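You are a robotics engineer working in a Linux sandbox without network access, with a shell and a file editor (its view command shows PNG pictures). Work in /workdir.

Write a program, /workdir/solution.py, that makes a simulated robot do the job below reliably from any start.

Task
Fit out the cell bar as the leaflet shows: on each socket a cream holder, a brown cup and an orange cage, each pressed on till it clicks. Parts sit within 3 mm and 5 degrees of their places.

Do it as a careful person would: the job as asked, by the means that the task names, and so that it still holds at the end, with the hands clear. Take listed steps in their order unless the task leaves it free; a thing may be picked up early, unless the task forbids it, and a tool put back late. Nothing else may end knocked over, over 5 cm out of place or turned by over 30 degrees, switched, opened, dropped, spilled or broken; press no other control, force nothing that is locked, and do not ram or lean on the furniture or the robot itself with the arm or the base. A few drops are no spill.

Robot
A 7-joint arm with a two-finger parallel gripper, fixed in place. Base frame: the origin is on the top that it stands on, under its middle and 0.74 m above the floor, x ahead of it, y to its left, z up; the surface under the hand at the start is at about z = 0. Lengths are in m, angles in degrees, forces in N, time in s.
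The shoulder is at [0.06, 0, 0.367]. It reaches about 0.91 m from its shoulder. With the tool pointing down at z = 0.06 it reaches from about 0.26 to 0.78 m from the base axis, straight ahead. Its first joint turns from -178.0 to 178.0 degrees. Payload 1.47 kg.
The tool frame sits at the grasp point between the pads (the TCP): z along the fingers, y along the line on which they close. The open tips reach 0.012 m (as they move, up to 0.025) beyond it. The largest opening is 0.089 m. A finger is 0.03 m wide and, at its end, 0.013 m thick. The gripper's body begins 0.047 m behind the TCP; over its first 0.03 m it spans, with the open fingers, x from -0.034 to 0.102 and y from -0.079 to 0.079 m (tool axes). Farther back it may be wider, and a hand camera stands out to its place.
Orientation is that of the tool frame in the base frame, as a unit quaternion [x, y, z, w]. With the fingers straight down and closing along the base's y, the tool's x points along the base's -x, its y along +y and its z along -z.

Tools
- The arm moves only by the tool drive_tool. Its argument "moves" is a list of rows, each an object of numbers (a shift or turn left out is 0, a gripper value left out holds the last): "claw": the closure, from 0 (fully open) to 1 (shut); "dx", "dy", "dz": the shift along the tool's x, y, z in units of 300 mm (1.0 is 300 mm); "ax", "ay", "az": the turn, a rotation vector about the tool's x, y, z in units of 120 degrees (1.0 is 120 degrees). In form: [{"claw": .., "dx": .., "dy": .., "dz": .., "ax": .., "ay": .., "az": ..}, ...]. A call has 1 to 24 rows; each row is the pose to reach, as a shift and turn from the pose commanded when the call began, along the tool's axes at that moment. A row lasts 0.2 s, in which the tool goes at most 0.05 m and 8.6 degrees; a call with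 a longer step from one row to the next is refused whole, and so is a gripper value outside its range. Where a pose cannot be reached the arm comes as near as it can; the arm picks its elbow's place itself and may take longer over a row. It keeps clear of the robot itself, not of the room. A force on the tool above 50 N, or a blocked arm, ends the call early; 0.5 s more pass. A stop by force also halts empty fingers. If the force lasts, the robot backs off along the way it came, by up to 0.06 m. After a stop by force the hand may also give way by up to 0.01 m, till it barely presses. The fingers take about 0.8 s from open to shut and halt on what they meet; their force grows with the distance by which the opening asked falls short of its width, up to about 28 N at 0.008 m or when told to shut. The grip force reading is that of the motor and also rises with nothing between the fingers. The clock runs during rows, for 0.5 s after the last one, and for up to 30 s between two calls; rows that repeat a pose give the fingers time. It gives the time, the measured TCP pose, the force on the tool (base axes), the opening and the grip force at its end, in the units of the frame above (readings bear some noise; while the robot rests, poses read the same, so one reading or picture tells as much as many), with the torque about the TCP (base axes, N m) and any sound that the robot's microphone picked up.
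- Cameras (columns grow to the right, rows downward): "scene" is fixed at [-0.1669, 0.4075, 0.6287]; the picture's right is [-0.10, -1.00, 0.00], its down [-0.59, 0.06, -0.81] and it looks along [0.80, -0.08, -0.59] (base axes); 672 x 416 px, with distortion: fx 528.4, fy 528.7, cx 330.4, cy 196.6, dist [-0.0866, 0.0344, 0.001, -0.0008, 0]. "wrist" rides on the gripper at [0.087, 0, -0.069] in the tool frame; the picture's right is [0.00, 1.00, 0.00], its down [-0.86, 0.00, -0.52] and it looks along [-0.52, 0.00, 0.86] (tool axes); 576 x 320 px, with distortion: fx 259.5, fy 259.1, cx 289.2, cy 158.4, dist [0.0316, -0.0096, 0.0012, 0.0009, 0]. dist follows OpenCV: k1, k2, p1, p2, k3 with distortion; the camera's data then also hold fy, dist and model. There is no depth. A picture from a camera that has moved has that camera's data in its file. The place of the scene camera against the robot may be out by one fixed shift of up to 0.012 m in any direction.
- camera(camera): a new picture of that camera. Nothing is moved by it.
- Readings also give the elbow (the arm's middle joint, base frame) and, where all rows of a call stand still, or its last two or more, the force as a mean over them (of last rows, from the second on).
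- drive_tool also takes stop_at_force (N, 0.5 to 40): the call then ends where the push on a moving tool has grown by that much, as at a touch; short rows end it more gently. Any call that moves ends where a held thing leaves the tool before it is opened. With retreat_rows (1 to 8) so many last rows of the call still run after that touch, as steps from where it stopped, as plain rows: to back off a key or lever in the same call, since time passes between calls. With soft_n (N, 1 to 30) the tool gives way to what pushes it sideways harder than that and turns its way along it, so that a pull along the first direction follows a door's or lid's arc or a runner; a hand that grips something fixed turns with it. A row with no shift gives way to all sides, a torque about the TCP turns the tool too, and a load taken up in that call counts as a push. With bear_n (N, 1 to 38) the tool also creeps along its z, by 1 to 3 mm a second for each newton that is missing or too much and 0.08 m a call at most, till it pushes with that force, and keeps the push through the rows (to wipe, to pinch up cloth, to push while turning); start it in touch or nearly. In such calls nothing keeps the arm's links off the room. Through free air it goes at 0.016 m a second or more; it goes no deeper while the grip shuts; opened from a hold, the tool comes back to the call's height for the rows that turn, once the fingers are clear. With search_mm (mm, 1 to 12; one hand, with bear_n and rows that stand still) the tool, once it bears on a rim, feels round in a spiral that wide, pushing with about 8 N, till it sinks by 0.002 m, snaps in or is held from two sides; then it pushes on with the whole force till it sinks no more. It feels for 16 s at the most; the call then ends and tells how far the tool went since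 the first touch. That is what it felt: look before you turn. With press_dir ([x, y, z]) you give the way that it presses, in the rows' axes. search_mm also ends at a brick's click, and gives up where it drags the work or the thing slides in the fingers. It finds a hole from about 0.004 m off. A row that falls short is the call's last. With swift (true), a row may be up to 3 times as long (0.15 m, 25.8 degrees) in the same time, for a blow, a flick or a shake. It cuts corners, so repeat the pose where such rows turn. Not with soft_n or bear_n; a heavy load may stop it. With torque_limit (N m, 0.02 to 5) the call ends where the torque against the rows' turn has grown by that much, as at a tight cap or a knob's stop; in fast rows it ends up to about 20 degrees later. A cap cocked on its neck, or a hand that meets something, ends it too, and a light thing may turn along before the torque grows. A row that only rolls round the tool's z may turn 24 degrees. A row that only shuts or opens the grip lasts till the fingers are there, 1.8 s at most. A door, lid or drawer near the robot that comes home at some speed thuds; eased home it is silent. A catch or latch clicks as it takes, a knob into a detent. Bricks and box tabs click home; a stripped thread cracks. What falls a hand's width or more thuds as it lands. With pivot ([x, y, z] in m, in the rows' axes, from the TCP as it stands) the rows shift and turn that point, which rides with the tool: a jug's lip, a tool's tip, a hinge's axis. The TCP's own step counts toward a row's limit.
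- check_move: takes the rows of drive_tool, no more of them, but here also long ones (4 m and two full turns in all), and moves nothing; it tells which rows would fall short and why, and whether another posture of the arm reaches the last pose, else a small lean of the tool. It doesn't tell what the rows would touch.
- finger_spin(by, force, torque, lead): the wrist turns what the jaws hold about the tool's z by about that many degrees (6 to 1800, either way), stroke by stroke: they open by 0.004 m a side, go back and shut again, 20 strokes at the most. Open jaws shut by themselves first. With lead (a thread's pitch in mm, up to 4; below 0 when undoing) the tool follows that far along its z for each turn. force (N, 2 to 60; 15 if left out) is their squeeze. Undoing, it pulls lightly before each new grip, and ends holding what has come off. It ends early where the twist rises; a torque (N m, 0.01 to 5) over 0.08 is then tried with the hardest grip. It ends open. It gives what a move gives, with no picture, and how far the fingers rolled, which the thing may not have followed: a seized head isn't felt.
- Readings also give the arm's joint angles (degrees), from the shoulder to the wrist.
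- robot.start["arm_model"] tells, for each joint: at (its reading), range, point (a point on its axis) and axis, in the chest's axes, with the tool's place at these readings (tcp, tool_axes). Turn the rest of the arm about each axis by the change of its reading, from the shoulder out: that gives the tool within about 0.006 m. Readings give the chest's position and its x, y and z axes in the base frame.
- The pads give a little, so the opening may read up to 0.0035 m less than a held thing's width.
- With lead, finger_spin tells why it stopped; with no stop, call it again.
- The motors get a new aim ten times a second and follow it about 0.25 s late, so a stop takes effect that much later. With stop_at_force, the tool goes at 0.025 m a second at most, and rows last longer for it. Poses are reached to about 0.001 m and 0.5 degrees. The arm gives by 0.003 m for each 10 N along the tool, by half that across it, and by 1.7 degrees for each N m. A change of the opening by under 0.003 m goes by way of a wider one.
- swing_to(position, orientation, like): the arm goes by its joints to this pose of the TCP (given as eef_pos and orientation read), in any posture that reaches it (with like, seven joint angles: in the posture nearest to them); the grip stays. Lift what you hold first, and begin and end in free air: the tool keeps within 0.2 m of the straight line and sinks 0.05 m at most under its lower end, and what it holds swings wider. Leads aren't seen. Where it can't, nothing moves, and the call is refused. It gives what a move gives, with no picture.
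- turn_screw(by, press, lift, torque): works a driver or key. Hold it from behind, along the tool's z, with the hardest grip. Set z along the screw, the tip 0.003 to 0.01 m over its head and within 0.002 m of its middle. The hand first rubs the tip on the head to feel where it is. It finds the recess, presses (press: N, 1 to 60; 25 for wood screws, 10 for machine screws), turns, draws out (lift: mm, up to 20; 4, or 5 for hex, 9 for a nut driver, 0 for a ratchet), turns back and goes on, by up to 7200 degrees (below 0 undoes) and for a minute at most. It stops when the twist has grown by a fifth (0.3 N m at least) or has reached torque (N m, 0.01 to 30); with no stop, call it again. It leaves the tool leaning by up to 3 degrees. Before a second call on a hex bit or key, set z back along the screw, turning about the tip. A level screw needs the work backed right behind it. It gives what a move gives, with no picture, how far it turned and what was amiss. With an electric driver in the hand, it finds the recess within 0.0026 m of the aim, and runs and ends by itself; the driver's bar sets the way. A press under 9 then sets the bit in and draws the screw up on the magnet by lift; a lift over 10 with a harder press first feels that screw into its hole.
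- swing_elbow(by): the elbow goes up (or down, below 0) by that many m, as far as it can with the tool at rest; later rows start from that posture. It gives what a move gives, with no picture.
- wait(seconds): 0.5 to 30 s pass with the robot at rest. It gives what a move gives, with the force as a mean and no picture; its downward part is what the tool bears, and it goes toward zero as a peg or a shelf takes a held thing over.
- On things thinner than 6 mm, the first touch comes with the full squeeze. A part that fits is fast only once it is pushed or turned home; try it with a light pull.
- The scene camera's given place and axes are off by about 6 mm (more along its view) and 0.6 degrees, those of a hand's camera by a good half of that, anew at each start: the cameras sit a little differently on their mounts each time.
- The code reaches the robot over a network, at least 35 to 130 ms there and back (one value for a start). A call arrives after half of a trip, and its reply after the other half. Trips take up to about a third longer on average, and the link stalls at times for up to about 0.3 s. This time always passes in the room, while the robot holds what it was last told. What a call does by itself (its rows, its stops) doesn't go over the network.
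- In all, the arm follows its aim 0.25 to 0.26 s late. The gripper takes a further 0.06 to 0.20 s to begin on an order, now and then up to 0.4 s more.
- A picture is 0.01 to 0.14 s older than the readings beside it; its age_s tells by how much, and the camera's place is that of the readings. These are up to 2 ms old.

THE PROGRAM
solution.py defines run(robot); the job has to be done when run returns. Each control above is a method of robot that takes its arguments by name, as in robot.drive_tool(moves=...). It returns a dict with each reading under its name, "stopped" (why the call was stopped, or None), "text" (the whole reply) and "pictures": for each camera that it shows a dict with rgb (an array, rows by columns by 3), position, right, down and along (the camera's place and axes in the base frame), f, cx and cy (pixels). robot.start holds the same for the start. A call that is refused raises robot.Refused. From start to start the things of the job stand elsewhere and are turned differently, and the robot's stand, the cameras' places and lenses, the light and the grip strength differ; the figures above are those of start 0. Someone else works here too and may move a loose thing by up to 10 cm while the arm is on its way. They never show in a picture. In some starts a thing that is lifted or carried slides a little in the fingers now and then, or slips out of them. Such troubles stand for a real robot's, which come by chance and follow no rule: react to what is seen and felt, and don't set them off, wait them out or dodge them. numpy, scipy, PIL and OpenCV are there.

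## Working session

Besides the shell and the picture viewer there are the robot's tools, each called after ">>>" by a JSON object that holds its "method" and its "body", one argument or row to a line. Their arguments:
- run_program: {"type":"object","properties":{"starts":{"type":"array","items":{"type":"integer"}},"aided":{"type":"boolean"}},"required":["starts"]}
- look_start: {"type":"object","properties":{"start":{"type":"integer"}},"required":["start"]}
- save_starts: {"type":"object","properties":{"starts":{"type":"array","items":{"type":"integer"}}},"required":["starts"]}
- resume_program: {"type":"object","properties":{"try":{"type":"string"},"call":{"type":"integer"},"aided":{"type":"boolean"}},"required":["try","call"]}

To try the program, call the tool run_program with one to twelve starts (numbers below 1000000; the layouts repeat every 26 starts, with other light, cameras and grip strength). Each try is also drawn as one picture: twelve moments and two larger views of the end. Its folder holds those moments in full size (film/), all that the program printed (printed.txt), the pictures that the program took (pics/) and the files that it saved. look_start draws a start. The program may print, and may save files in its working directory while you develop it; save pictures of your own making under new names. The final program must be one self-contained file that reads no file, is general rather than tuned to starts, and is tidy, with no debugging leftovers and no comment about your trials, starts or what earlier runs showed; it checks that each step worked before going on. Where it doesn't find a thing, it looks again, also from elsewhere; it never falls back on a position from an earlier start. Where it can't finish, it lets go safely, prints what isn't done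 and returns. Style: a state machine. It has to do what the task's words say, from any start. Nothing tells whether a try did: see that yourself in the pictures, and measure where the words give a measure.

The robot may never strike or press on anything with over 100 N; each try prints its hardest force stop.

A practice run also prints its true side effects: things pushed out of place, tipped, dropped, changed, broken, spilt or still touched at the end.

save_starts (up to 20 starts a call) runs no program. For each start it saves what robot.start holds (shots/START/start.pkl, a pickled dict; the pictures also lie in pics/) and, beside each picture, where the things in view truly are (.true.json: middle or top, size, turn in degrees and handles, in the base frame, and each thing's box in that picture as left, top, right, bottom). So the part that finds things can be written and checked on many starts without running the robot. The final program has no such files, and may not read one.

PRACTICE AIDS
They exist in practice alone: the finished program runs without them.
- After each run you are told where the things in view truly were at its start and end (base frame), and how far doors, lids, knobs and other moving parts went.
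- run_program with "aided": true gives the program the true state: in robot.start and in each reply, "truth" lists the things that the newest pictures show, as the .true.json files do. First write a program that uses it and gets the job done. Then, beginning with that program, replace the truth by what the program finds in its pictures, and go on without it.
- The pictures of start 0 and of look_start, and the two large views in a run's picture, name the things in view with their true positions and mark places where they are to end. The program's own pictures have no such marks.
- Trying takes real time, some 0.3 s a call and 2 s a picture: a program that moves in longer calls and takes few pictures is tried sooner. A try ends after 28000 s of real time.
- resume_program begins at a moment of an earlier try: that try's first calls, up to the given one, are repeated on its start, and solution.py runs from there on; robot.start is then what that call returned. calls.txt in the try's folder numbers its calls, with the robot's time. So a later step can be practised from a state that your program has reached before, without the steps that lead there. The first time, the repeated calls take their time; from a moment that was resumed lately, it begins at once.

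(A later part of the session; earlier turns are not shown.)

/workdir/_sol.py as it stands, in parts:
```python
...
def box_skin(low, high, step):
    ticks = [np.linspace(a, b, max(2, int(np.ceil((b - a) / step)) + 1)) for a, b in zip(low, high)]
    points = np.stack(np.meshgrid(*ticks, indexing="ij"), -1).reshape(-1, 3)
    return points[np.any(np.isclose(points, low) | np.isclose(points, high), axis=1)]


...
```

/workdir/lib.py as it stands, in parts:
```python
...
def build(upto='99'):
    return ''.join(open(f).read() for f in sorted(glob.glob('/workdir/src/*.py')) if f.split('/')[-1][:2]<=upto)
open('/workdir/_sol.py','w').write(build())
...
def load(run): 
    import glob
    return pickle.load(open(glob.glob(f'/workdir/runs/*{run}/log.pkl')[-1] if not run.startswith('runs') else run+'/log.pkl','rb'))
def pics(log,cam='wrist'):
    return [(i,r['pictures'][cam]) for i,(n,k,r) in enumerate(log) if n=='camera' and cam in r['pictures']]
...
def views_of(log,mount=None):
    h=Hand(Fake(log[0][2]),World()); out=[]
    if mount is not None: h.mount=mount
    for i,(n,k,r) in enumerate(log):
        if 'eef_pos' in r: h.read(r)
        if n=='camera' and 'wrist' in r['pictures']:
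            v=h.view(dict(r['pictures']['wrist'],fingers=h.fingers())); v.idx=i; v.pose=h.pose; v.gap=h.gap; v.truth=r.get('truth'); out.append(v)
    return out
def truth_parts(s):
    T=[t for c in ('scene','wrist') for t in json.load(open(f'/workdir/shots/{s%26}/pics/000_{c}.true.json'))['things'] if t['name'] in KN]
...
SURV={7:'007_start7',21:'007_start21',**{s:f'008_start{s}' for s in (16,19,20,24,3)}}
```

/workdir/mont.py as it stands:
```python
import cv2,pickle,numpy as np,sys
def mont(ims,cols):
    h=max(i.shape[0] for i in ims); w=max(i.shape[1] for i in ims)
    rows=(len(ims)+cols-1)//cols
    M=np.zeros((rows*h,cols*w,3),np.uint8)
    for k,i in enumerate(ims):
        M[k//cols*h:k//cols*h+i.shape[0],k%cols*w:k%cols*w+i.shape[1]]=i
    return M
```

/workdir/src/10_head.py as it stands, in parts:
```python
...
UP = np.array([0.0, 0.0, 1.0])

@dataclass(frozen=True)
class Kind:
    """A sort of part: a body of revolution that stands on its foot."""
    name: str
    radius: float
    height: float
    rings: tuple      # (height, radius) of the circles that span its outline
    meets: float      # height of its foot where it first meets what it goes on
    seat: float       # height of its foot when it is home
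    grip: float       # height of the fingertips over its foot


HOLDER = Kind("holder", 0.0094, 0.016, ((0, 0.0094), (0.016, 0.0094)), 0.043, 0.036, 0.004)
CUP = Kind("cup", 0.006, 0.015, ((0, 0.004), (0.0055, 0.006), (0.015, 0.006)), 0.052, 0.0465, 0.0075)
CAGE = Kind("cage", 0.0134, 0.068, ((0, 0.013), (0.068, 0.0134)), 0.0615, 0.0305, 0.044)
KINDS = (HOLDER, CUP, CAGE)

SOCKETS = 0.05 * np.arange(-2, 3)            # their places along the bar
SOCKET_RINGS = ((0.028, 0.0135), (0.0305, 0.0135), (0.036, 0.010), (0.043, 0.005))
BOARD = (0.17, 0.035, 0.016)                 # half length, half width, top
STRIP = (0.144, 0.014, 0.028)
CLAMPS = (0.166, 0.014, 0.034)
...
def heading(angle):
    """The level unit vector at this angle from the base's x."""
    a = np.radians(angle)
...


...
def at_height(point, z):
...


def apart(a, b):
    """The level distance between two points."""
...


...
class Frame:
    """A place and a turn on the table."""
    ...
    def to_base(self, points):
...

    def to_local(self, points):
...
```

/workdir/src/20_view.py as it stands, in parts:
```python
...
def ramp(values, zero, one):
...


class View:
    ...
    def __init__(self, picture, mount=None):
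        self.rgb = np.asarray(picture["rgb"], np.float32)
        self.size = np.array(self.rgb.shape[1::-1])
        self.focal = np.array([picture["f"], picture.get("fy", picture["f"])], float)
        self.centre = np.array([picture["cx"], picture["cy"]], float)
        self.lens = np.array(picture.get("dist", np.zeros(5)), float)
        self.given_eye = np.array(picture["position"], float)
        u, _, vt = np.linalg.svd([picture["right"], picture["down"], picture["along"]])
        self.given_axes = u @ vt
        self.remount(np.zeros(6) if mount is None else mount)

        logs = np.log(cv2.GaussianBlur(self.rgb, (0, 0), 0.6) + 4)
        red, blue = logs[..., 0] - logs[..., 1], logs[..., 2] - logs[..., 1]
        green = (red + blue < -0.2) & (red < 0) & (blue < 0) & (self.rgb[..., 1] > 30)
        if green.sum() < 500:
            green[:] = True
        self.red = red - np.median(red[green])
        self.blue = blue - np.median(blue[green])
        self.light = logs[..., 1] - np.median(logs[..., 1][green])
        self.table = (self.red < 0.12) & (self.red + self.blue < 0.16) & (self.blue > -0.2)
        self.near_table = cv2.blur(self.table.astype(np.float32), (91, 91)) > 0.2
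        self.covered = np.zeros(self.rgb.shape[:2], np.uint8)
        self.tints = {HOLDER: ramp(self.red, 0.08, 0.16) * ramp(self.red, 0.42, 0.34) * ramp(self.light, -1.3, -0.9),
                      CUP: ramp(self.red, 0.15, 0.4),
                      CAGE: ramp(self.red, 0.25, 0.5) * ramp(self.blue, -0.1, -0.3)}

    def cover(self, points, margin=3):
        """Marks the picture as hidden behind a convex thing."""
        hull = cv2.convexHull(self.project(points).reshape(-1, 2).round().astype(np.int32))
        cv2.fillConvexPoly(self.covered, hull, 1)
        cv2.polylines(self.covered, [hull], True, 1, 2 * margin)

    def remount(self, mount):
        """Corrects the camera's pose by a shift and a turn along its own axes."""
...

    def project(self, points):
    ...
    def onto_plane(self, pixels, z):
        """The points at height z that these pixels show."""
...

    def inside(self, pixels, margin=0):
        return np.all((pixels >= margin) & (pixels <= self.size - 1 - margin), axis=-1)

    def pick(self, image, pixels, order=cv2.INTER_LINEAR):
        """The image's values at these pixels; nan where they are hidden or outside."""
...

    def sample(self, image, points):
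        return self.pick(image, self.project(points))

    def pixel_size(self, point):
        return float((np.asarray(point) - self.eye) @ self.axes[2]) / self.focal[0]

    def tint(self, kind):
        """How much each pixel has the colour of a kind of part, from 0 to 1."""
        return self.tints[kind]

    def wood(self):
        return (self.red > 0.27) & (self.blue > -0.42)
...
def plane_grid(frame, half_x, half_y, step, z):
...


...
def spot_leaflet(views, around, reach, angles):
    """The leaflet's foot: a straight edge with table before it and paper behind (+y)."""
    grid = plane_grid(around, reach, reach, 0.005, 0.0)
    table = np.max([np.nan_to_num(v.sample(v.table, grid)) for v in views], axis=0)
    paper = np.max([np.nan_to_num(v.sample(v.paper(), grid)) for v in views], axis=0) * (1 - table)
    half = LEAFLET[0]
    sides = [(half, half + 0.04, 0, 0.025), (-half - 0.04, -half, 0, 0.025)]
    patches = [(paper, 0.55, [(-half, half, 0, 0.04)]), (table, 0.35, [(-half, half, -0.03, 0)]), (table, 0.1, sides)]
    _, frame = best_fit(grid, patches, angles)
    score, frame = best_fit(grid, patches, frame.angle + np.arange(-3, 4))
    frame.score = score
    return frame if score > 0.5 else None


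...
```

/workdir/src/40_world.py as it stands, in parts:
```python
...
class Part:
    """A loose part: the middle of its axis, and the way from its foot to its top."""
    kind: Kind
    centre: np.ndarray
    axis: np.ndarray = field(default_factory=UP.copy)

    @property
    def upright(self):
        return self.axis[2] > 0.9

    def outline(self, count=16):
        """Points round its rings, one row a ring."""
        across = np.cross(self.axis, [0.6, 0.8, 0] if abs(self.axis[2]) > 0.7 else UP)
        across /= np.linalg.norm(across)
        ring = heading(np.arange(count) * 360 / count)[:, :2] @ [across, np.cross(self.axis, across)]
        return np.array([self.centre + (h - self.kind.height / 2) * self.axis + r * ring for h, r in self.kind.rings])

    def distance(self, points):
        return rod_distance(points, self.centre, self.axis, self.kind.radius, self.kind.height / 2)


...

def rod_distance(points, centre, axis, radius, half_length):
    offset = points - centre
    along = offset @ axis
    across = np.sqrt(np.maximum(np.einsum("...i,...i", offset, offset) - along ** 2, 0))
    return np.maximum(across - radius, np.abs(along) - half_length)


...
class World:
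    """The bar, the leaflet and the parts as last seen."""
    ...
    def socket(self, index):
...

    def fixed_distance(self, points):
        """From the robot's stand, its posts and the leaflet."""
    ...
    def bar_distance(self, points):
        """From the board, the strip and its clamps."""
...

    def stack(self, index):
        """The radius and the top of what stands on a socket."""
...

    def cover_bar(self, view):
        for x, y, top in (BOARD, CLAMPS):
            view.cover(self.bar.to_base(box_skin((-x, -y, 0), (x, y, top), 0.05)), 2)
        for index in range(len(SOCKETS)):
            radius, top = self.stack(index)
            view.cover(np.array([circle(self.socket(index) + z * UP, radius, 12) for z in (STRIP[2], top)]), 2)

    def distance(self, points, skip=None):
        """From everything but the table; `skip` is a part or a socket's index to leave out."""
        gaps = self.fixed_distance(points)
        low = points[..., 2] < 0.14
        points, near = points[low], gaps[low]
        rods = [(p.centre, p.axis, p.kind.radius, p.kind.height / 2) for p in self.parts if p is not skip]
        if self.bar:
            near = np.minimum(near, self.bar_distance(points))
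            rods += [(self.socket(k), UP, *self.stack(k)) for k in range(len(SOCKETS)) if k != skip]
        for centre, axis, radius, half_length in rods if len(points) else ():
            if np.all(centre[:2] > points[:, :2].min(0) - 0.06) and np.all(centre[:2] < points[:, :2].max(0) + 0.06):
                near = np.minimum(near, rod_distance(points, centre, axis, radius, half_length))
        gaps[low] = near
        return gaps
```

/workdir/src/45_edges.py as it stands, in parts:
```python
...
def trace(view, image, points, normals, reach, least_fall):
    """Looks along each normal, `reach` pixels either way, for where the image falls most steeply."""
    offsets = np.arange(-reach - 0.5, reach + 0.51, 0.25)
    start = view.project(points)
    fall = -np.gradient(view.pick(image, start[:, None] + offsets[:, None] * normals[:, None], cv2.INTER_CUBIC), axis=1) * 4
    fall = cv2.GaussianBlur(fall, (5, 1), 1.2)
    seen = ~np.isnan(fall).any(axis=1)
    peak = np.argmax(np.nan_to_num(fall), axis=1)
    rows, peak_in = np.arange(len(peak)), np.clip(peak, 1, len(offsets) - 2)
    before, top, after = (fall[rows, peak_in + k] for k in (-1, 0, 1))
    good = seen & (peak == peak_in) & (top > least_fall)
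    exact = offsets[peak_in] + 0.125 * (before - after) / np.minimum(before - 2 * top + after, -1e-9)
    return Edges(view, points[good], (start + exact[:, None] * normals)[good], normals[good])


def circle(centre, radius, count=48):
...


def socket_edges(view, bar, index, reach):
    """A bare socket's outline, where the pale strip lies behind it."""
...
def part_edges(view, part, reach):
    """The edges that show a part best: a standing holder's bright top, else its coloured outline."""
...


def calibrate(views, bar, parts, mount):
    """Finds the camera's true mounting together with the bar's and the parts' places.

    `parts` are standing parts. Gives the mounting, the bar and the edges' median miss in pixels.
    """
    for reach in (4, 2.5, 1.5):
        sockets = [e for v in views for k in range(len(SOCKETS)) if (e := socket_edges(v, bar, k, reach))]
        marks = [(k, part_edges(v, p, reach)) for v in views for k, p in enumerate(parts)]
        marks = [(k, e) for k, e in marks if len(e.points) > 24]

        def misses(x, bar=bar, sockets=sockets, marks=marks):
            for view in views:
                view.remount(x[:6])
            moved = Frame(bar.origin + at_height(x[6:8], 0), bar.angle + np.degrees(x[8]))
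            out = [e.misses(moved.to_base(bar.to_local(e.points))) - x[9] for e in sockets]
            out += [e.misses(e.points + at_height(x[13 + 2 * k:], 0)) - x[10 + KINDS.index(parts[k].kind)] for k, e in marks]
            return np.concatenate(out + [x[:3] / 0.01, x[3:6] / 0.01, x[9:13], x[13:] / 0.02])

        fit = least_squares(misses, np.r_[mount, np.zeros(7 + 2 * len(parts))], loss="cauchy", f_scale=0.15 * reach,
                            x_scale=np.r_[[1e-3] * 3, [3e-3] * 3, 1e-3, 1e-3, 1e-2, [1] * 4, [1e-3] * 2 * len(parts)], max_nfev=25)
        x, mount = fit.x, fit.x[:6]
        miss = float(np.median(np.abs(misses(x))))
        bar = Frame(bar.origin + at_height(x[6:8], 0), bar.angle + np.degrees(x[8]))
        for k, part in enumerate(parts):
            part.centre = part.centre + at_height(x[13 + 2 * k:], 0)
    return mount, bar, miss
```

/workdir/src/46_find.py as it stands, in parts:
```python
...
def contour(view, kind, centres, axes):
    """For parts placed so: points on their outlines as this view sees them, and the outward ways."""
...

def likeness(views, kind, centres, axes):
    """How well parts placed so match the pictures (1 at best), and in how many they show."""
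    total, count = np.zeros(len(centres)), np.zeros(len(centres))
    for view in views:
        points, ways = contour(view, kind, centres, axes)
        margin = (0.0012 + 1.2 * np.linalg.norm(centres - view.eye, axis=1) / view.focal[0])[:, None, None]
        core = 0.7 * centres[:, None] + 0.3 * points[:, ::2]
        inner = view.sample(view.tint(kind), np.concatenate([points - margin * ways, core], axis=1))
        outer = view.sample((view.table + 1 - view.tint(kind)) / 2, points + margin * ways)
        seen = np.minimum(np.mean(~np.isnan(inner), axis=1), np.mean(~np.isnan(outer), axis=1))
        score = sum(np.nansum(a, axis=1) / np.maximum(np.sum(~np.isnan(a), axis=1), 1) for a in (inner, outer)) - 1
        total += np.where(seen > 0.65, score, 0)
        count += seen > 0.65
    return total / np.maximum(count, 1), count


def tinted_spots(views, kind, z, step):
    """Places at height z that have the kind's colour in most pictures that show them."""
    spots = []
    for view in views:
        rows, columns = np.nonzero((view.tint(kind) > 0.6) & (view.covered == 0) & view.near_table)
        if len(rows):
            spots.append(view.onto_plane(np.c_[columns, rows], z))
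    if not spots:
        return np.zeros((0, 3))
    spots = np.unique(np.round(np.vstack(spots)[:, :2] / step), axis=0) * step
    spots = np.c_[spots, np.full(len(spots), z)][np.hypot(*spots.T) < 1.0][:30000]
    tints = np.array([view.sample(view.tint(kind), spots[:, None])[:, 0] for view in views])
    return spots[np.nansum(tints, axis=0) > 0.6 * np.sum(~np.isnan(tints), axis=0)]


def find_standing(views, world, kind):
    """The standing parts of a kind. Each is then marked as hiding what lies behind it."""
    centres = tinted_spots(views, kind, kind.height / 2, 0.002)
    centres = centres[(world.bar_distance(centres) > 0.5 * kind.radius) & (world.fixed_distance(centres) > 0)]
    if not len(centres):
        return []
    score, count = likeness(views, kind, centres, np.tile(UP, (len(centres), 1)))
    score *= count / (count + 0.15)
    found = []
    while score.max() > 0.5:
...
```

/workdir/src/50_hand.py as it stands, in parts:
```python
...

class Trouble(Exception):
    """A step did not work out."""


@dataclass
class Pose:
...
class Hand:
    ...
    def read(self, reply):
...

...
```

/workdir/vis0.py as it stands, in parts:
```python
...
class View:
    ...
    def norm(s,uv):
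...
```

View /workdir/v/a.png

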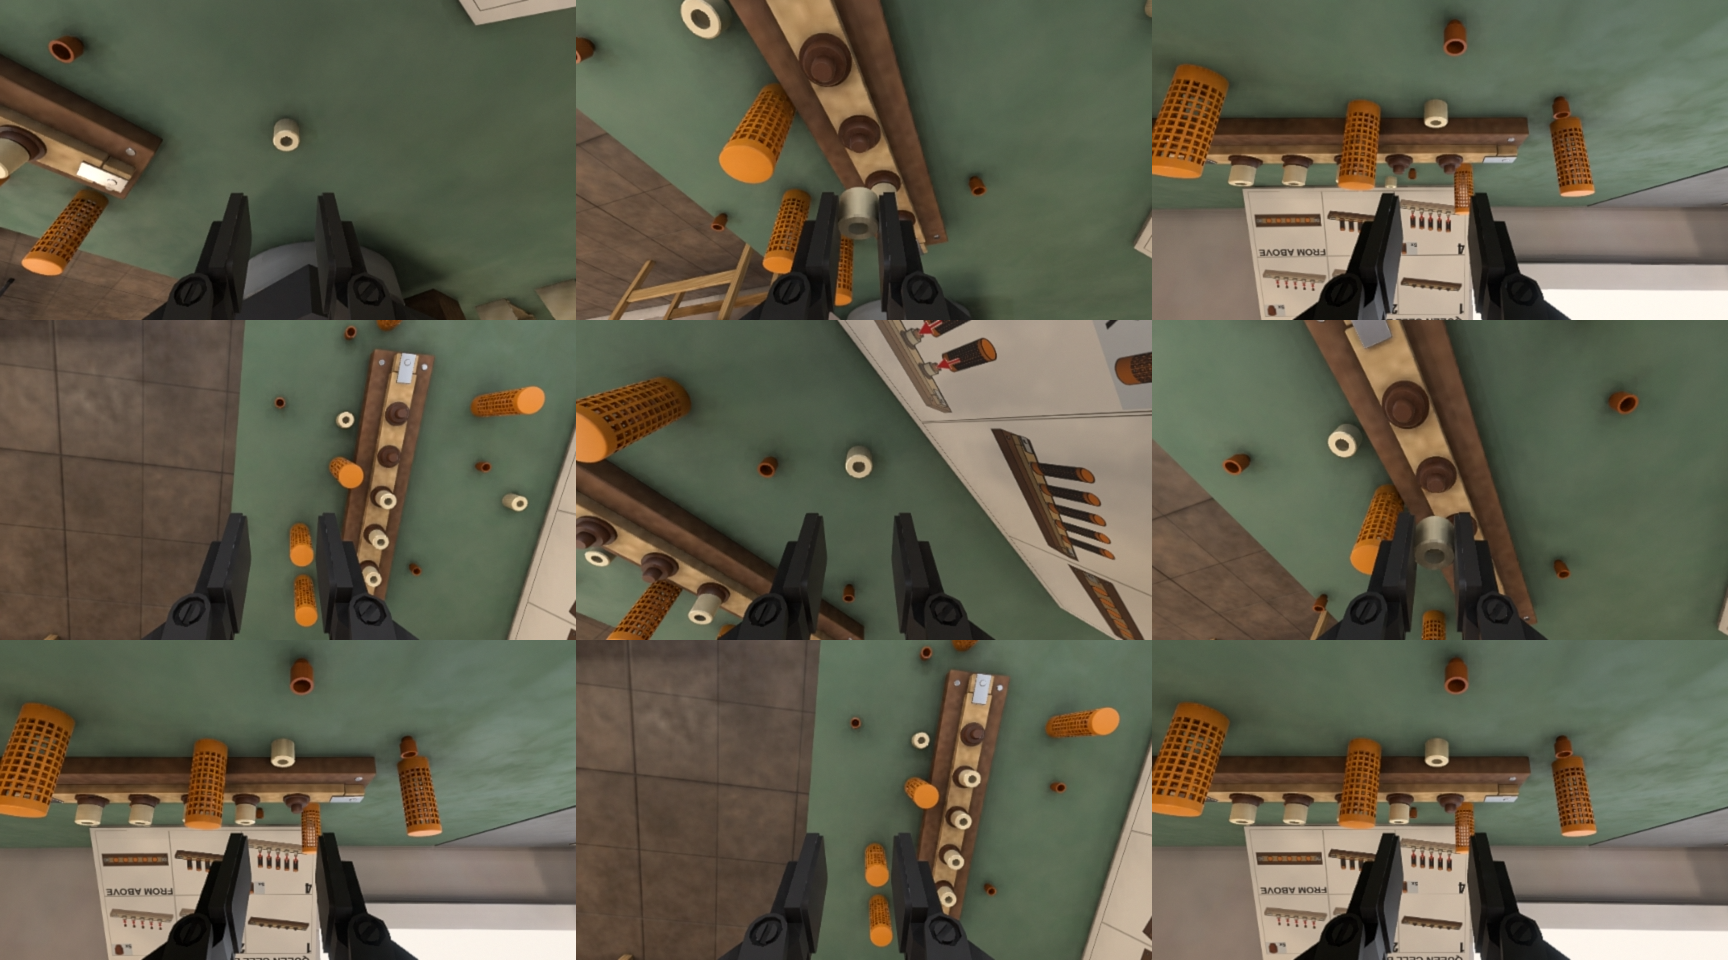

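View /workdir/v/b.png

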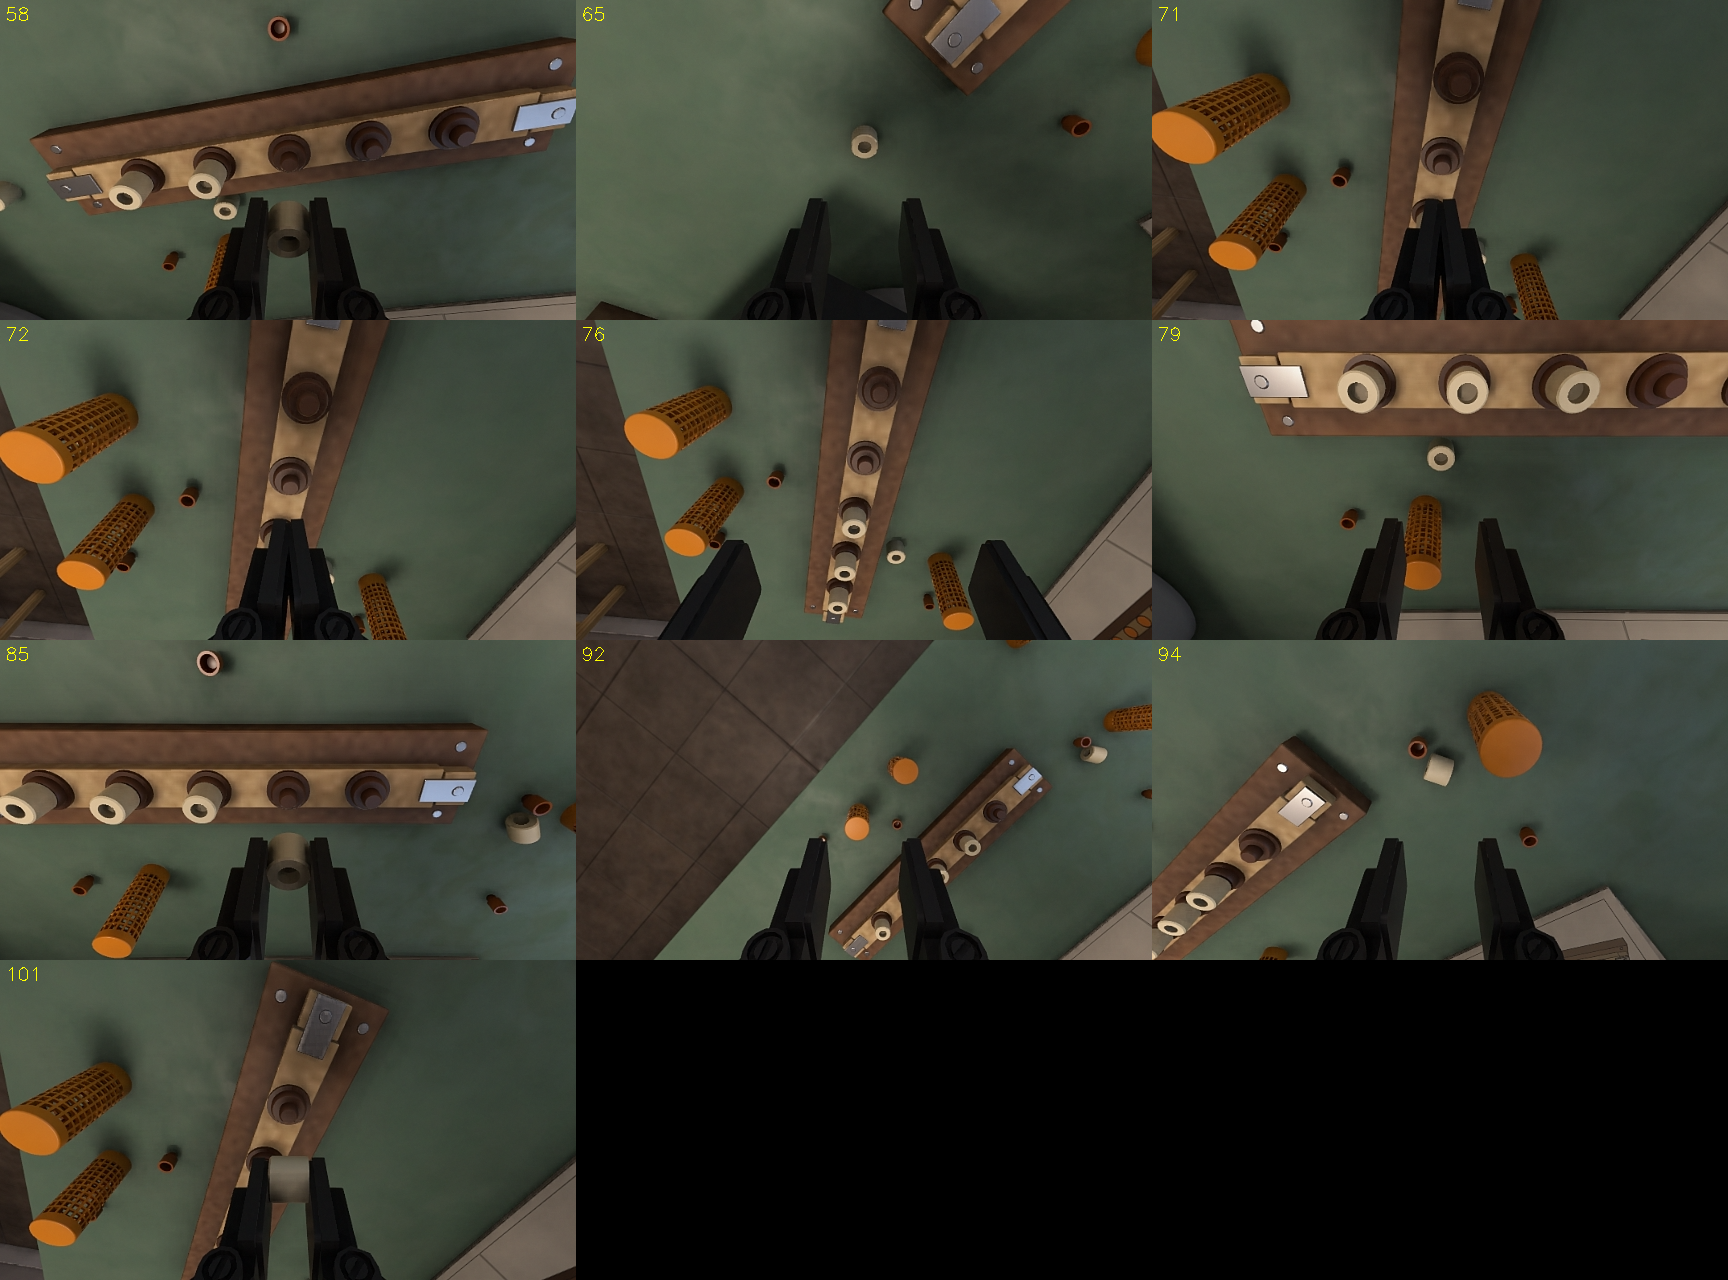

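```bash
cd /workdir && cat > calls.py <<'E'
from lib import *
log=load(sys.argv[1])
for i in range(int(sys.argv[2]),min(int(sys.argv[3]),len(log))):
    n,k,r=log[i]
    if n=='camera': print(i,'camera'); continue
    if 'refused' in r: print(i,n,r); continue
    ex=[l for l in r['text'].split('\n') if not l.startswith(('t:','eef_pos','orientation','force','wrist_t','finger_gap','grasp_f','joint a','elbow','chest'))]
    print(i,n,{a:b for a,b in k.items() if a not in('moves','position','orientation','like')},r['t'],r['eef_pos'],'gap',r['finger_gap'],'F',r['force'],'j7',r['joint angles'][6],ex)
E
python calls.py 011_start6 66 73; python calls.py 011_start6 102 105; python calls.py 010_start21 52 62; python calls.py 010_start7 225 235; python - <<'E'
from lib import *
ims=[]
for run,idx in (('010_start21',(56,42,70)),('010_start7',(229,259,244))):
    P=dict(pics(load(run)))
    for i in idx:
        i=min(P,key=lambda j:abs(j-i)); im=np.asarray(P[i]['rgb'])[130:320,208:368]; im=cv2.resize((255*(im/255)**.6).astype(np.uint8),None,fx=3,fy=3,interpolation=cv2.INTER_CUBIC); cv2.putText(im,str(i),(5,20),0,.6,(255,255,0),1); ims.append(im)
cv2.imwrite('v/a.png',mont(ims,3)[...,::-1])
E
```

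```text
66 drive_tool {'stop_at_force': 6} 137.2 [0.2037, 0.2144, 0.0332] gap 0.0315 F [-0.8, 0.6, 0.2] j7 18.7 ["joints allow a turn about the tool's z of: [160.0, -130.0]"]
67 drive_tool {} 138.2 [0.2023, 0.2152, 0.0281] gap 0.0315 F [-1.2, -0.9, -0.1] j7 18.9 ["joints allow a turn about the tool's z of: [160.0, -130.0]"]
68 drive_tool {} 139.5 [0.2022, 0.2151, 0.0281] gap 0.0188 F [-0.2, 0.2, 0.5] j7 18.9 ['mean force: [0.05, 0.01, 0.01]', "joints allow a turn about the tool's z of: [160.0, -130.0]"]
69 drive_tool {} 141.3 [0.2011, 0.214, 0.1119] gap 0.0188 F [0.0, 0.8, 0.2] j7 14.4 ["joints allow a turn about the tool's z of: [170.0, -240.0]"]
70 swing_to {} 144.0 [0.4899, 0.2259, 0.1119] gap 0.0051 F [0.2, 0.7, 0.4] j7 18.0 []
71 camera
72 camera
102 drive_tool {'stop_at_force': 5} 192.3 [0.5323, 0.2235, 0.0773] gap 0.0162 F [0.3, -0.6, -0.1] j7 4.9 ["joints allow a turn about the tool's z of: [210.0, -220.0]"]
103 drive_tool {} 193.3 [0.5323, 0.2217, 0.0743] gap 0.0162 F [0.2, -0.3, 0.3] j7 4.7 ["joints allow a turn about the tool's z of: [210.0, -220.0]"]
104 drive_tool {'bear_n': 10, 'search_mm': 4, 'press_dir': [-0.0016211845441742804, -0.0023168346321800135, 0.9999960020109886]} 210.7 [0.5368, 0.2246, 0.0705] gap 0.0162 F [-0.9, 3.5, 7.0] j7 5.4 ['mean force: [-0.3, -0.41, 7.73]', "joints allow a turn about the tool's z of: [210.0, -220.0]", 'the tool went since the first touch: [0.0038, 0.0025, -0.0001]']
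52 drive_tool {} 103.2 [0.6084, 0.4061, 0.0287] gap 0.0322 F [-0.5, 0.2, -0.7] j7 -132.2 ["joints allow a turn about the tool's z of: [330.0, -50.0]"]
53 drive_tool {} 104.3 [0.6084, 0.4061, 0.0287] gap 0.0188 F [0.1, -0.2, -0.3] j7 -132.2 ['mean force: [-0.17, -0.25, -0.1]', "joints allow a turn about the tool's z of: [330.0, -50.0]"]
54 drive_tool {} 106.1 [0.6082, 0.4083, 0.1105] gap 0.0188 F [0.2, 0.4, -0.2] j7 -132.6 ["joints allow a turn about the tool's z of: [330.0, -50.0]"]
55 swing_to {} 108.2 [0.4903, 0.2726, 0.1124] gap 0.0188 F [1.0, 0.8, 0.4] j7 -127.4 []
56 camera
57 drive_tool {'stop_at_force': 5} 111.2 [0.4904, 0.2755, 0.0777] gap 0.0184 F [-2.1, -1.6, 1.0] j7 -126.3 ["joints allow a turn about the tool's z of: [340.0, -90.0]"]
58 drive_tool {} 112.2 [0.4906, 0.2753, 0.0762] gap 0.0184 F [-3.6, -1.3, 1.1] j7 -126.5 ["joints allow a turn about the tool's z of: [340.0, -90.0]"]
59 drive_tool {} 113.2 [0.4911, 0.2745, 0.0759] gap 0.0184 F [-1.8, -0.1, 3.9] j7 -126.9 ["joints allow a turn about the tool's z of: [340.0, -90.0]"]
60 drive_tool {'bear_n': 10, 'search_mm': 4, 'press_dir': [-0.002661576809287324, -0.00359342864484547, 0.9999900015897473]} 117.8 [0.492, 0.2743, 0.0715] gap 0.0177 F [-1.1, -0.1, 0.6] j7 -126.2 ['mean force: [-1.02, -1.04, 7.53]', "joints allow a turn about the tool's z of: [340.0, -90.0]", 'the tool went since the first touch: [0.0002, 0.0001, -0.0036]', 'heard: snap', 'stopped in row 21: it sank and bears again, or is held from two sides; the commanded pose is now the measured one']
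61 drive_tool {} 118.9 [0.492, 0.2744, 0.0715] gap 0.0322 F [-0.7, 0.4, -0.1] j7 -126.2 ['mean force: [-0.32, -0.07, -0.02]', "joints allow a turn about the tool's z of: [340.0, -90.0]"]
225 drive_tool {} 383.5 [0.4442, 0.1695, 0.0681] gap 0.0399 F [0.1, 0.2, 0.2] j7 23.6 ["joints allow a turn about the tool's z of: [200.0, -240.0]"]
226 drive_tool {} 385.0 [0.4442, 0.1695, 0.068] gap 0.026 F [-0.5, -0.8, 1.0] j7 23.6 ['mean force: [-0.08, 0.23, 0.12]', "joints allow a turn about the tool's z of: [200.0, -240.0]"]
227 drive_tool {} 387.0 [0.4448, 0.1682, 0.1838] gap 0.026 F [-0.2, 0.4, -0.4] j7 23.4 ["joints allow a turn about the tool's z of: [150.0, -200.0]"]
228 swing_to {} 388.2 [0.389, 0.0739, 0.1824] gap 0.026 F [-0.2, 0.0, -0.8] j7 22.3 []
229 camera
230 drive_tool {'stop_at_force': 5} 390.9 [0.3888, 0.0745, 0.1373] gap 0.026 F [0.3, -0.1, 1.1] j7 22.4 ["joints allow a turn about the tool's z of: [150.0, -190.0]"]
231 drive_tool {} 391.9 [0.3894, 0.0751, 0.1321] gap 0.026 F [-0.9, 0.0, 0.2] j7 22.4 ["joints allow a turn about the tool's z of: [150.0, -190.0]"]
232 drive_tool {} 392.9 [0.3895, 0.075, 0.1322] gap 0.026 F [-0.1, 0.5, -0.6] j7 22.4 ["joints allow a turn about the tool's z of: [150.0, -190.0]"]
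233 drive_tool {'bear_n': 10, 'search_mm': 4, 'press_dir': [0.003986328015561089, -0.00034420101339182084, 0.9999919953252702]} 396.4 [0.3892, 0.0749, 0.0959] gap 0.026 F [-0.5, 0.1, 0.6] j7 22.7 ['mean force: [-0.77, -0.13, 2.15]', "joints allow a turn about the tool's z of: [200.0, -240.0]", 'the tool went since the first touch: [-0.0006, 0.0002, -0.0006]', 'heard: snap', 'stopped in row 16: it sank and bears again, or is held from two sides; the commanded pose is now the measured one']
234 drive_tool {} 397.6 [0.3892, 0.0749, 0.0958] gap 0.0404 F [0.2, -0.3, -0.1] j7 22.7 ['mean force: [0.05, 0.07, -0.06]', "joints allow a turn about the tool's z of: [200.0, -240.0]"]
```

View /workdir/v/a.png

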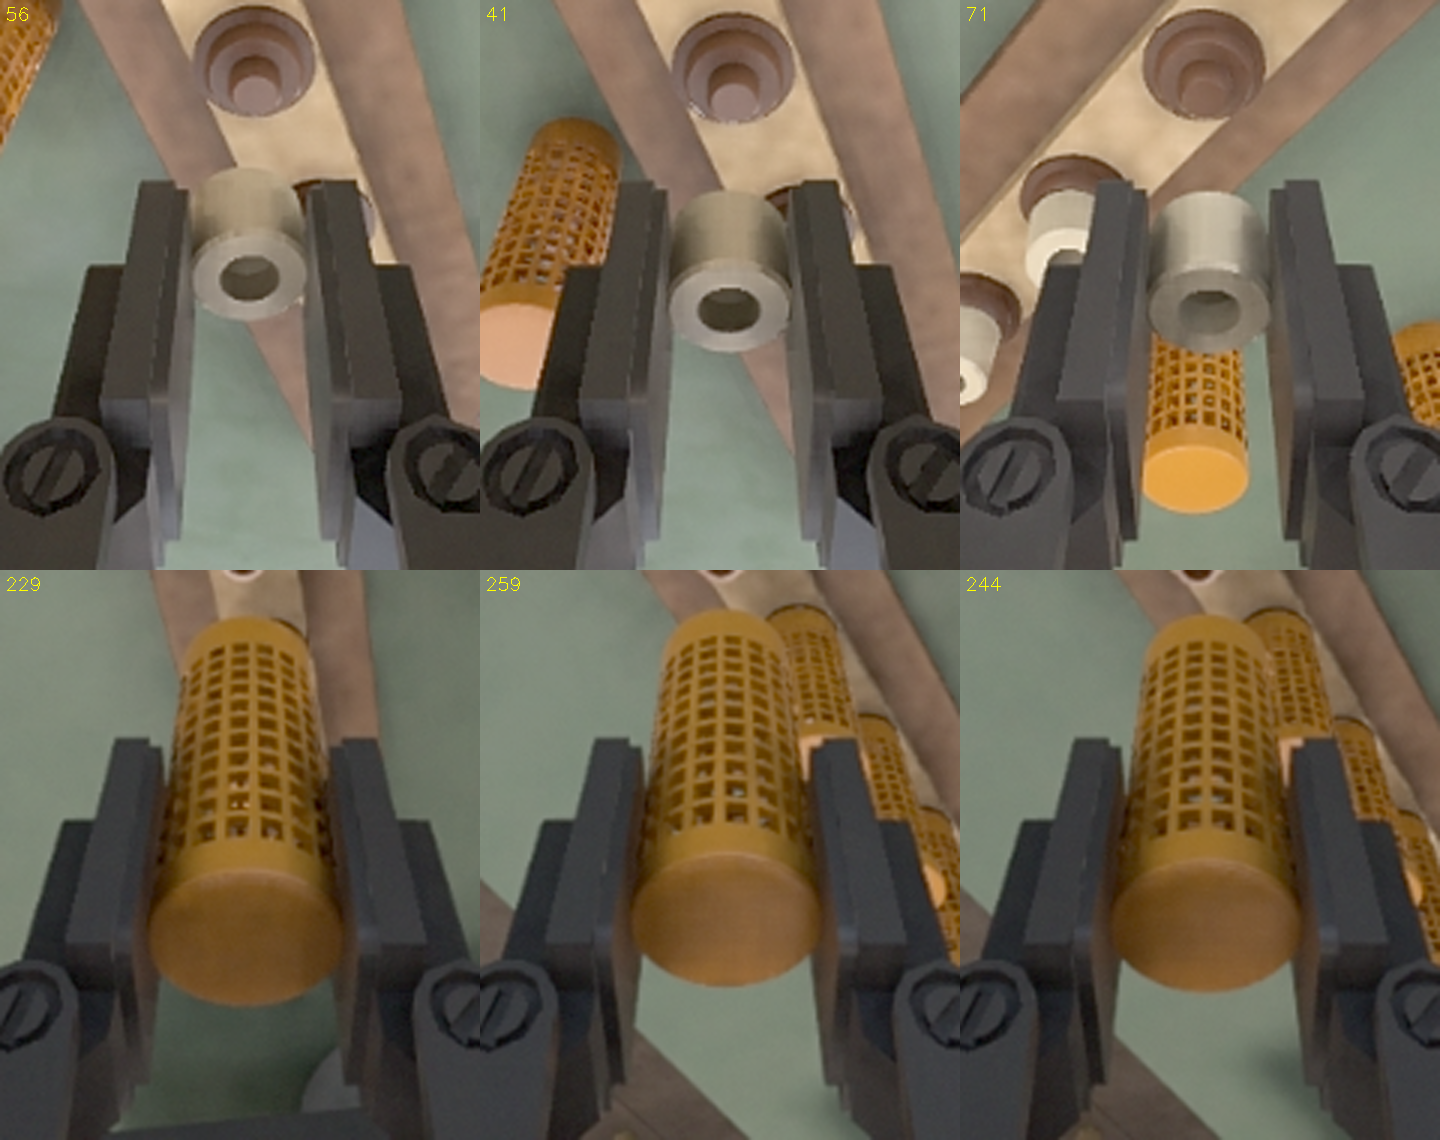

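```bash
cd /workdir && cp -r src src_v1 && python - <<'E'
import re
def edit(f,*pairs):
    p='/workdir/src/'+f; s=open(p).read()
    for a,b in pairs:
        assert a in s,(f,a); s=s.replace(a,b)
    open(p,'w').write(s)
def between(f,a,b,new):
    p='/workdir/src/'+f; s=open(p).read(); i=s.index(a); j=s.index(b,i) if b else len(s); open(p,'w').write(s[:i]+new+s[j:])
between('10_head.py','    grip: float','KINDS =','''    grip: float       # height of the fingertips over its foot
    bores: tuple      # the radii of the holes in its foot and in its top
    sway: float       # from this lean it still falls back onto its foot


HOLDER = Kind("holder", 0.0094, 0.016, ((0, 0.0094), (0.016, 0.0094)), 0.043, 0.036, 0.004, (0.0047, 0.0047), 32)
CUP = Kind("cup", 0.006, 0.015, ((0, 0.004), (0.0055, 0.006), (0.015, 0.006)), 0.052, 0.0465, 0.0075, (0, 0.0045), 20)
CAGE = Kind("cage", 0.0134, 0.068, ((0, 0.013), (0.068, 0.0134)), 0.0615, 0.0305, 0.044, (0.011, 0), 6)
''')
edit('20_view.py',('''        self.covered = np.zeros(self.rgb.shape[:2], np.uint8)
''','''        self.covered = np.zeros(self.rgb.shape[:2], np.uint8)
        self.bar = None
        self.plain = self.table
'''),
('''    def cover(self, points, margin=3):
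        """Marks the picture as hidden behind a convex thing."""
        hull = cv2.convexHull(self.project(points).reshape(-1, 2).round().astype(np.int32))
        cv2.fillConvexPoly(self.covered, hull, 1)
        cv2.polylines(self.covered, [hull], True, 1, 2 * margin)
''','''    def shape(self, points, margin):
        """The pixels that a convex thing fills."""
        mask = np.zeros_like(self.covered)
        points = points.reshape(-1, 3)
        points = points[(points - self.eye) @ self.axes[2] > 0.01]
        if len(points):
            hull = cv2.convexHull(self.project(points).round().astype(np.int32))
            cv2.polylines(cv2.fillConvexPoly(mask, hull, 1), [hull], True, 1, 2 * margin)
        return mask

    def cover(self, points, margin):
        """Marks the picture as hidden behind a convex thing."""
        self.covered |= self.shape(points, margin)

    def allow_for(self, bar):
        """Takes the bar as a second ground: before it, colours have to be clearer to count."""
        self.bar = bar
        ground = np.any([self.shape(bar.to_base(box_skin((-x, -y, 0), (x, y, top), 0.03)), 2) for x, y, top in (BOARD, CLAMPS)], axis=0)
        ruddy = ramp(self.red - 0.5 * self.blue, 0.6, 0.72)
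        cream = ramp(self.red, 0.33, 0.29) * ramp(self.blue, 0.13, 0.08) * ramp(self.blue, -0.3, -0.2)
        for kind, clear in ((HOLDER, cream), (CUP, ruddy), (CAGE, ruddy)):
            self.tints[kind] = self.tints[kind] * np.where(ground, clear, 1).astype(np.float32)
        self.plain = self.table | ground

    def behind_bar(self, points):
        hidden = np.zeros(points.shape[:-1], bool)
        if self.bar:
            local, eye = self.bar.to_local(points), self.bar.to_local(self.eye)
            for x, y, top in (BOARD, CLAMPS[:2] + STRIP[2:]):
                share = (top - local[..., 2:]) / np.maximum(eye[2] - local[..., 2:], 1e-3)
                hidden |= (share[..., 0] > 0.01) & np.all(np.abs(local + share * (eye - local))[..., :2] < (x, y), axis=-1)
        return hidden
'''),
('''        return self.pick(image, self.project(points))
''','''        return np.where(self.behind_bar(points), np.nan, self.pick(image, self.project(points)))
'''),
('''    def inside(self, pixels, margin=0):
        return np.all((pixels >= margin) & (pixels <= self.size - 1 - margin), axis=-1)

''',''),
('''        self.size = np.array(self.rgb.shape[1::-1])
''',''),
('''    def pixel_size(self, point):
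        return float((np.asarray(point) - self.eye) @ self.axes[2]) / self.focal[0]

''',''),
('''    frame.score = score
''',''))
between('40_world.py','    def cover_bar','    def distance(self, points, skip','''    def floor(self, points):
        """The height of what lies under these points."""
        local = np.abs(self.bar.to_local(points))
        return np.max([top * np.all(local[..., :2] < (x, y), axis=-1) for x, y, top in (BOARD, CLAMPS[:2] + STRIP[2:])], axis=0)

''')
between('40_world.py','    axis: np.ndarray = field','    def outline','''    axis: np.ndarray = field(default_factory=UP.copy)
    studied: bool = False         # whether it is known which way up it is

    @property
    def upright(self):
        return self.axis[2] > 0.9

    @property
    def lying(self):
        return abs(self.axis[2]) < 0.5

''')
between('40_world.py','    def distance(self, points):\n        return rod_distance','def rod_distance','''    def turned(self, axes):
        """The same part in a frame turned by `axes`."""
        return Part(self.kind, axes @ self.centre, axes @ self.axis)


''')
edit('45_edges.py',('seen = ~np.isnan(fall).any(axis=1)','seen = ~np.isnan(fall).any(axis=1) & ~view.behind_bar(points)'))
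between('45_edges.py','def calibrate',None,'''def calibrate(views, bar, mount):
    """Finds the wrist camera's true mounting together with the bar's exact place, from the bare sockets."""
    for reach in (4, 2.5, 1.5):
        sockets = [e for v in views for k in range(len(SOCKETS)) if (e := socket_edges(v, bar, k, reach))]
        if sum(len(e.points) for e in sockets) < 60:
            raise Trouble("the sockets' edges do not show")

        def misses(x, bar=bar, sockets=sockets):
            for view in views:
                view.remount(x[:6])
            moved = Frame(bar.origin + at_height(x[6:8], 0), bar.angle + np.degrees(x[8]))
            out = [e.misses(moved.to_base(bar.to_local(e.points))) - x[9] for e in sockets]
            return np.concatenate(out + [x[:6] / 0.01, x[9:]])

        x = least_squares(misses, np.r_[mount, np.zeros(4)], loss="cauchy", f_scale=0.15 * reach,
                          x_scale=[1e-3] * 3 + [3e-3] * 3 + [1e-3, 1e-3, 1e-2, 1], max_nfev=25).x
        miss = np.median(np.abs(misses(x)))
        mount, bar = x[:6], Frame(bar.origin + at_height(x[6:8], 0), bar.angle + np.degrees(x[8]))
    if miss > 0.6:
        raise Trouble("the pictures of the sockets do not agree")
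    return mount, bar
''')
edit('50_hand.py',('''class Trouble(Exception):
    """A step did not work out."""


''',''))
edit('10_head.py',('''@dataclass(frozen=True)''','''class Trouble(Exception):
    """A step did not work out."""


@dataclass(frozen=True)'''))

between('46_find.py','def likeness',None,'''def likeness(views, kind, centres, axes):
    """How well parts placed so match the pictures: 1 at best, nan where no picture shows them."""
    total, count = np.zeros(len(centres)), np.zeros(len(centres))
    for view in views:
        points, ways = contour(view, kind, centres, axes)
        margin = (0.0012 + 1.2 * np.linalg.norm(centres - view.eye, axis=1) / view.focal[0])[:, None, None]
        core = 0.7 * centres[:, None] + 0.3 * points[:, ::2]
        inner = view.sample(view.tints[kind], np.concatenate([points - margin * ways, core], axis=1))
        outer = view.pick((1 - view.tints[kind]) * (1 + view.plain) / 2, view.project(points + margin * ways))
        seen = np.minimum(np.mean(~np.isnan(inner), axis=1), np.mean(~np.isnan(outer), axis=1)) > 0.65
        score = sum(np.nansum(a, axis=1) / np.maximum(np.sum(~np.isnan(a), axis=1), 1) for a in (inner, outer)) - 1
        total += np.where(seen, score, 0)
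        count += seen
    return np.where(count > 0, total / (count + 0.05), np.nan)


def tinted_spots(views, kind, z):
    """Places at height z that have the kind's colour in most pictures that show them."""
    spots = [np.zeros((0, 3))]
    for view in views:
        core = cv2.erode((view.tints[kind] > 0.5).astype(np.uint8), np.ones((3, 3), np.uint8))
        rows, columns = np.nonzero(core & (view.covered == 0) & view.near_table)
        if len(rows):
            spots.append(view.onto_plane(np.c_[columns, rows], z))
    step = 0.003 if kind is CAGE else 0.0015
    spots = np.unique(np.round(np.vstack(spots)[:, :2] / step), axis=0) * step
    spots = np.c_[spots, np.full(len(spots), z)][np.hypot(*spots.T) < 1.0]
    votes = [np.nan_to_num(view.sample(view.tints[kind], spots[None])[0] - 0.5) for view in views if 0 < len(spots) < 32000]
    return spots[np.sum(votes, axis=0) > 0] if votes else spots[:0]


def spot_parts(views, world, kind):
    """Rough places of the parts of a kind, standing or lying, on the table or on the bar."""
    centres, axes = [], []
    for floor in (0, BOARD[2], STRIP[2]):
        for height, ways in ((kind.height / 2, [UP]), (kind.radius, heading(np.arange(0, 180, 10 if kind is CAGE else 30)))):
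            spots = tinted_spots(views, kind, floor + height)
            ground = spots * [1, 1, 0]
            spots = spots[(world.floor(spots) == floor) & (world.fixed_distance(spots) > 0) & (world.bar_distance(ground) < 0.4)]
            spots = spots[::len(spots) // 1500 + 1]
            centres += [spots] * len(ways)
            axes += [np.tile(way, (len(spots), 1)) for way in ways]
    scores = np.concatenate([likeness(views, kind, c, a) if len(c) else [] for c, a in zip(centres, axes)])
    centres, axes = np.vstack(centres), np.vstack(axes)
    scores = np.nan_to_num(scores) + 0.03 * (axes[:, 2] > 0.9) - 0.03 * (world.floor(centres) > 0)
    parts = []
    while len(scores) and scores.max() > 0.55:
        best = np.argmax(scores)
        part = Part(kind, centres[best], axes[best])
        scores[rod_distance(centres, part.centre, part.axis, kind.radius, kind.height / 2) < 0.8 * kind.radius] = 0
        if np.nan_to_num(likeness(views, kind, part.centre[None], part.axis[None])[0]) > 0.5 and sharpen(views, part) < 1:
            parts.append(part)
            for view in views:
                view.cover(part.outline(), 1)
    return parts


def moved(part, x):
    """The part shifted by x[:2] millimetres and turned by x[2] radians about the vertical."""
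    return Part(part.kind, part.centre + at_height(x, 0) / 1000, Rotation.from_rotvec(x[2] * UP).apply(part.axis), part.studied)


def sharpen(views, part):
    """Moves a part onto its edges; gives their median miss in pixels."""
    miss = np.inf
    for reach in (4, 2):
        edges = [e for view in views if len((e := part_edges(view, part, reach)).points) > 20]
        if not edges:
            return np.inf

        def misses(x, edges=edges):
            turn = Rotation.from_rotvec(x[2] * part.lying * UP)
            out = [e.misses(turn.apply(e.points - part.centre) + moved(part, x).centre) - x[3] for e in edges]
            return np.concatenate(out + [x * [0.1, 0.1, 1, 1]])

        fit = least_squares(misses, np.zeros(4), loss="cauchy", f_scale=0.2 * reach, x_scale=[1, 1, 0.1, 1], max_nfev=15)
        better = moved(part, fit.x)
        part.centre, part.axis, miss = better.centre, better.axis, float(np.median(np.abs(fit.fun)))
    return miss


def vanished(views, part):
    """Whether a picture shows bare table where the part should be."""
    core = 0.5 * (part.outline(6).reshape(1, -1, 3) + part.centre)
    return any(np.mean(view.sample(view.table, core) > 0.5) > 0.6 for view in views)


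def update_parts(views, world):
    """Brings the list of loose parts up to date; gives those that these pictures show."""
    for view in views:
        view.allow_for(world.bar)
        for index in range(len(SOCKETS)):
            radius, top = world.stack(index)
            view.cover(np.array([circle(world.socket(index) + z * UP, radius, 12) for z in (STRIP[2], top)]), 1)
    seen, unseen = [], []
    for kind in (CAGE, HOLDER, CUP):
        kept = []
        for part in [p for p in world.parts if p.kind is kind and not vanished(views, p)]:
            closer = moved(part, np.zeros(3))
            if np.isnan(likeness(views, kind, part.centre[None], part.axis[None])[0]):
                unseen.append(part)
            elif sharpen(views, closer) < 1 and likeness(views, kind, closer.centre[None], closer.axis[None])[0] > 0.55:
                if min(np.linalg.norm(view.eye - part.centre) for view in views) < 0.27:
                    part.centre, part.axis = closer.centre, closer.axis
                seen.append(part)
            else:
                continue
            kept.append(part)
        for view in views:
            for part in kept:
                view.cover(part.outline(), 1)
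        seen += spot_parts(views, world, kind)
    world.parts = seen + unseen
    return seen


def find_clearings(views, world):
    """Places with bare table all round them."""
    grid = plane_grid(world.bar, 0.35, 0.3, 0.01, 0.0)
    table = np.max([np.nan_to_num(view.sample(view.table, grid)) for view in views], axis=0) > 0.5
    return grid[cv2.erode(table.astype(np.uint8), np.ones((9, 9), np.uint8), borderValue=0) > 0]
''')
edit('20_view.py',('''    def tint(self, kind):
        """How much each pixel has the colour of a kind of part, from 0 to 1."""
        return self.tints[kind]

''',''))
E
cat > t6.py <<'E'
from lib import *
cal=pickle.load(open('cal.pkl','rb'))
for s,run in SURV.items():
    mount,(o,a),parts=cal[s]; w=World(); w.bar=Frame(o,a)
    log=load(run); V=views_of(log,mount); T=truth_parts(s)
    w.leaflet=spot_leaflet(V[:4],w.bar,.5,np.arange(0,360,4)); w.leaflet_doubt=.008
    t=time.time(); P=update_parts(V,w); print(s,len(P),'%.1fs'%(time.time()-t))
    out=[]
    for p in P:
        d=min([apart(p.centre,q.centre) for q in T if q.kind is p.kind])
        out.append('%s%s d%.1f'%(p.kind.name[:3],'' if p.upright else ' LYING',d*1000))
    print('  ',' | '.join(out))
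E
python t6.py
```

```text
7 15 5.0s
   cag d0.6 | cag d0.9 | cag d0.7 | cag d0.6 | cag d0.6 | hol d1.3 | hol d0.8 | hol LYING d1.0 | hol LYING d1.0 | hol LYING d2.9 | cup d0.7 | cup d1.0 | cup d1.5 | cup d0.4 | cup LYING d0.3
21 15 5.1s
   cag d1.7 | cag d1.0 | cag d0.7 | cag d1.9 | cag d0.6 | hol d1.5 | hol d1.5 | hol d1.2 | hol d1.5 | hol LYING d0.4 | cup d1.5 | cup d1.1 | cup d1.2 | cup d2.2 | cup LYING d0.6
16 9 3.4s
   cag d0.4 | cag d1.1 | cag d1.1 | cag d0.8 | cag d1.5 | cup d0.3 | cup d1.0 | cup LYING d3.6 | cup d1.2
19 15 5.1s
   cag d0.4 | cag d0.8 | cag d0.7 | cag d0.3 | cag d0.9 | hol d0.9 | hol d0.4 | hol d1.1 | hol d1.1 | hol LYING d1.0 | cup d0.7 | cup d1.0 | cup LYING d1.2 | cup d0.3 | cup d0.3
20 15 5.5s
   cag d0.8 | cag d0.8 | cag d0.6 | cag d0.1 | cag d0.6 | hol LYING d1.0 | hol LYING d1.1 | hol LYING d0.3 | hol LYING d1.2 | hol LYING d0.9 | cup d0.6 | cup d1.2 | cup LYING d3.0 | cup d0.6 | cup d0.5
24 15 6.7s
   cag d0.1 | cag d0.4 | cag d0.7 | cag d0.4 | cag d0.9 | hol LYING d0.1 | hol d0.1 | hol LYING d1.2 | hol d0.7 | hol LYING d1.2 | cup LYING d3.5 | cup d0.6 | cup d0.2 | cup d1.0 | cup d0.8
3 15 6.2s
   cag d1.6 | cag d1.6 | cag d1.3 | cag d1.1 | cag d0.6 | hol d0.9 | hol d1.0 | hol d2.3 | hol d1.6 | hol d1.3 | cup d1.7 | cup d2.1 | cup d0.6 | cup d1.9 | cup d1.2
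```

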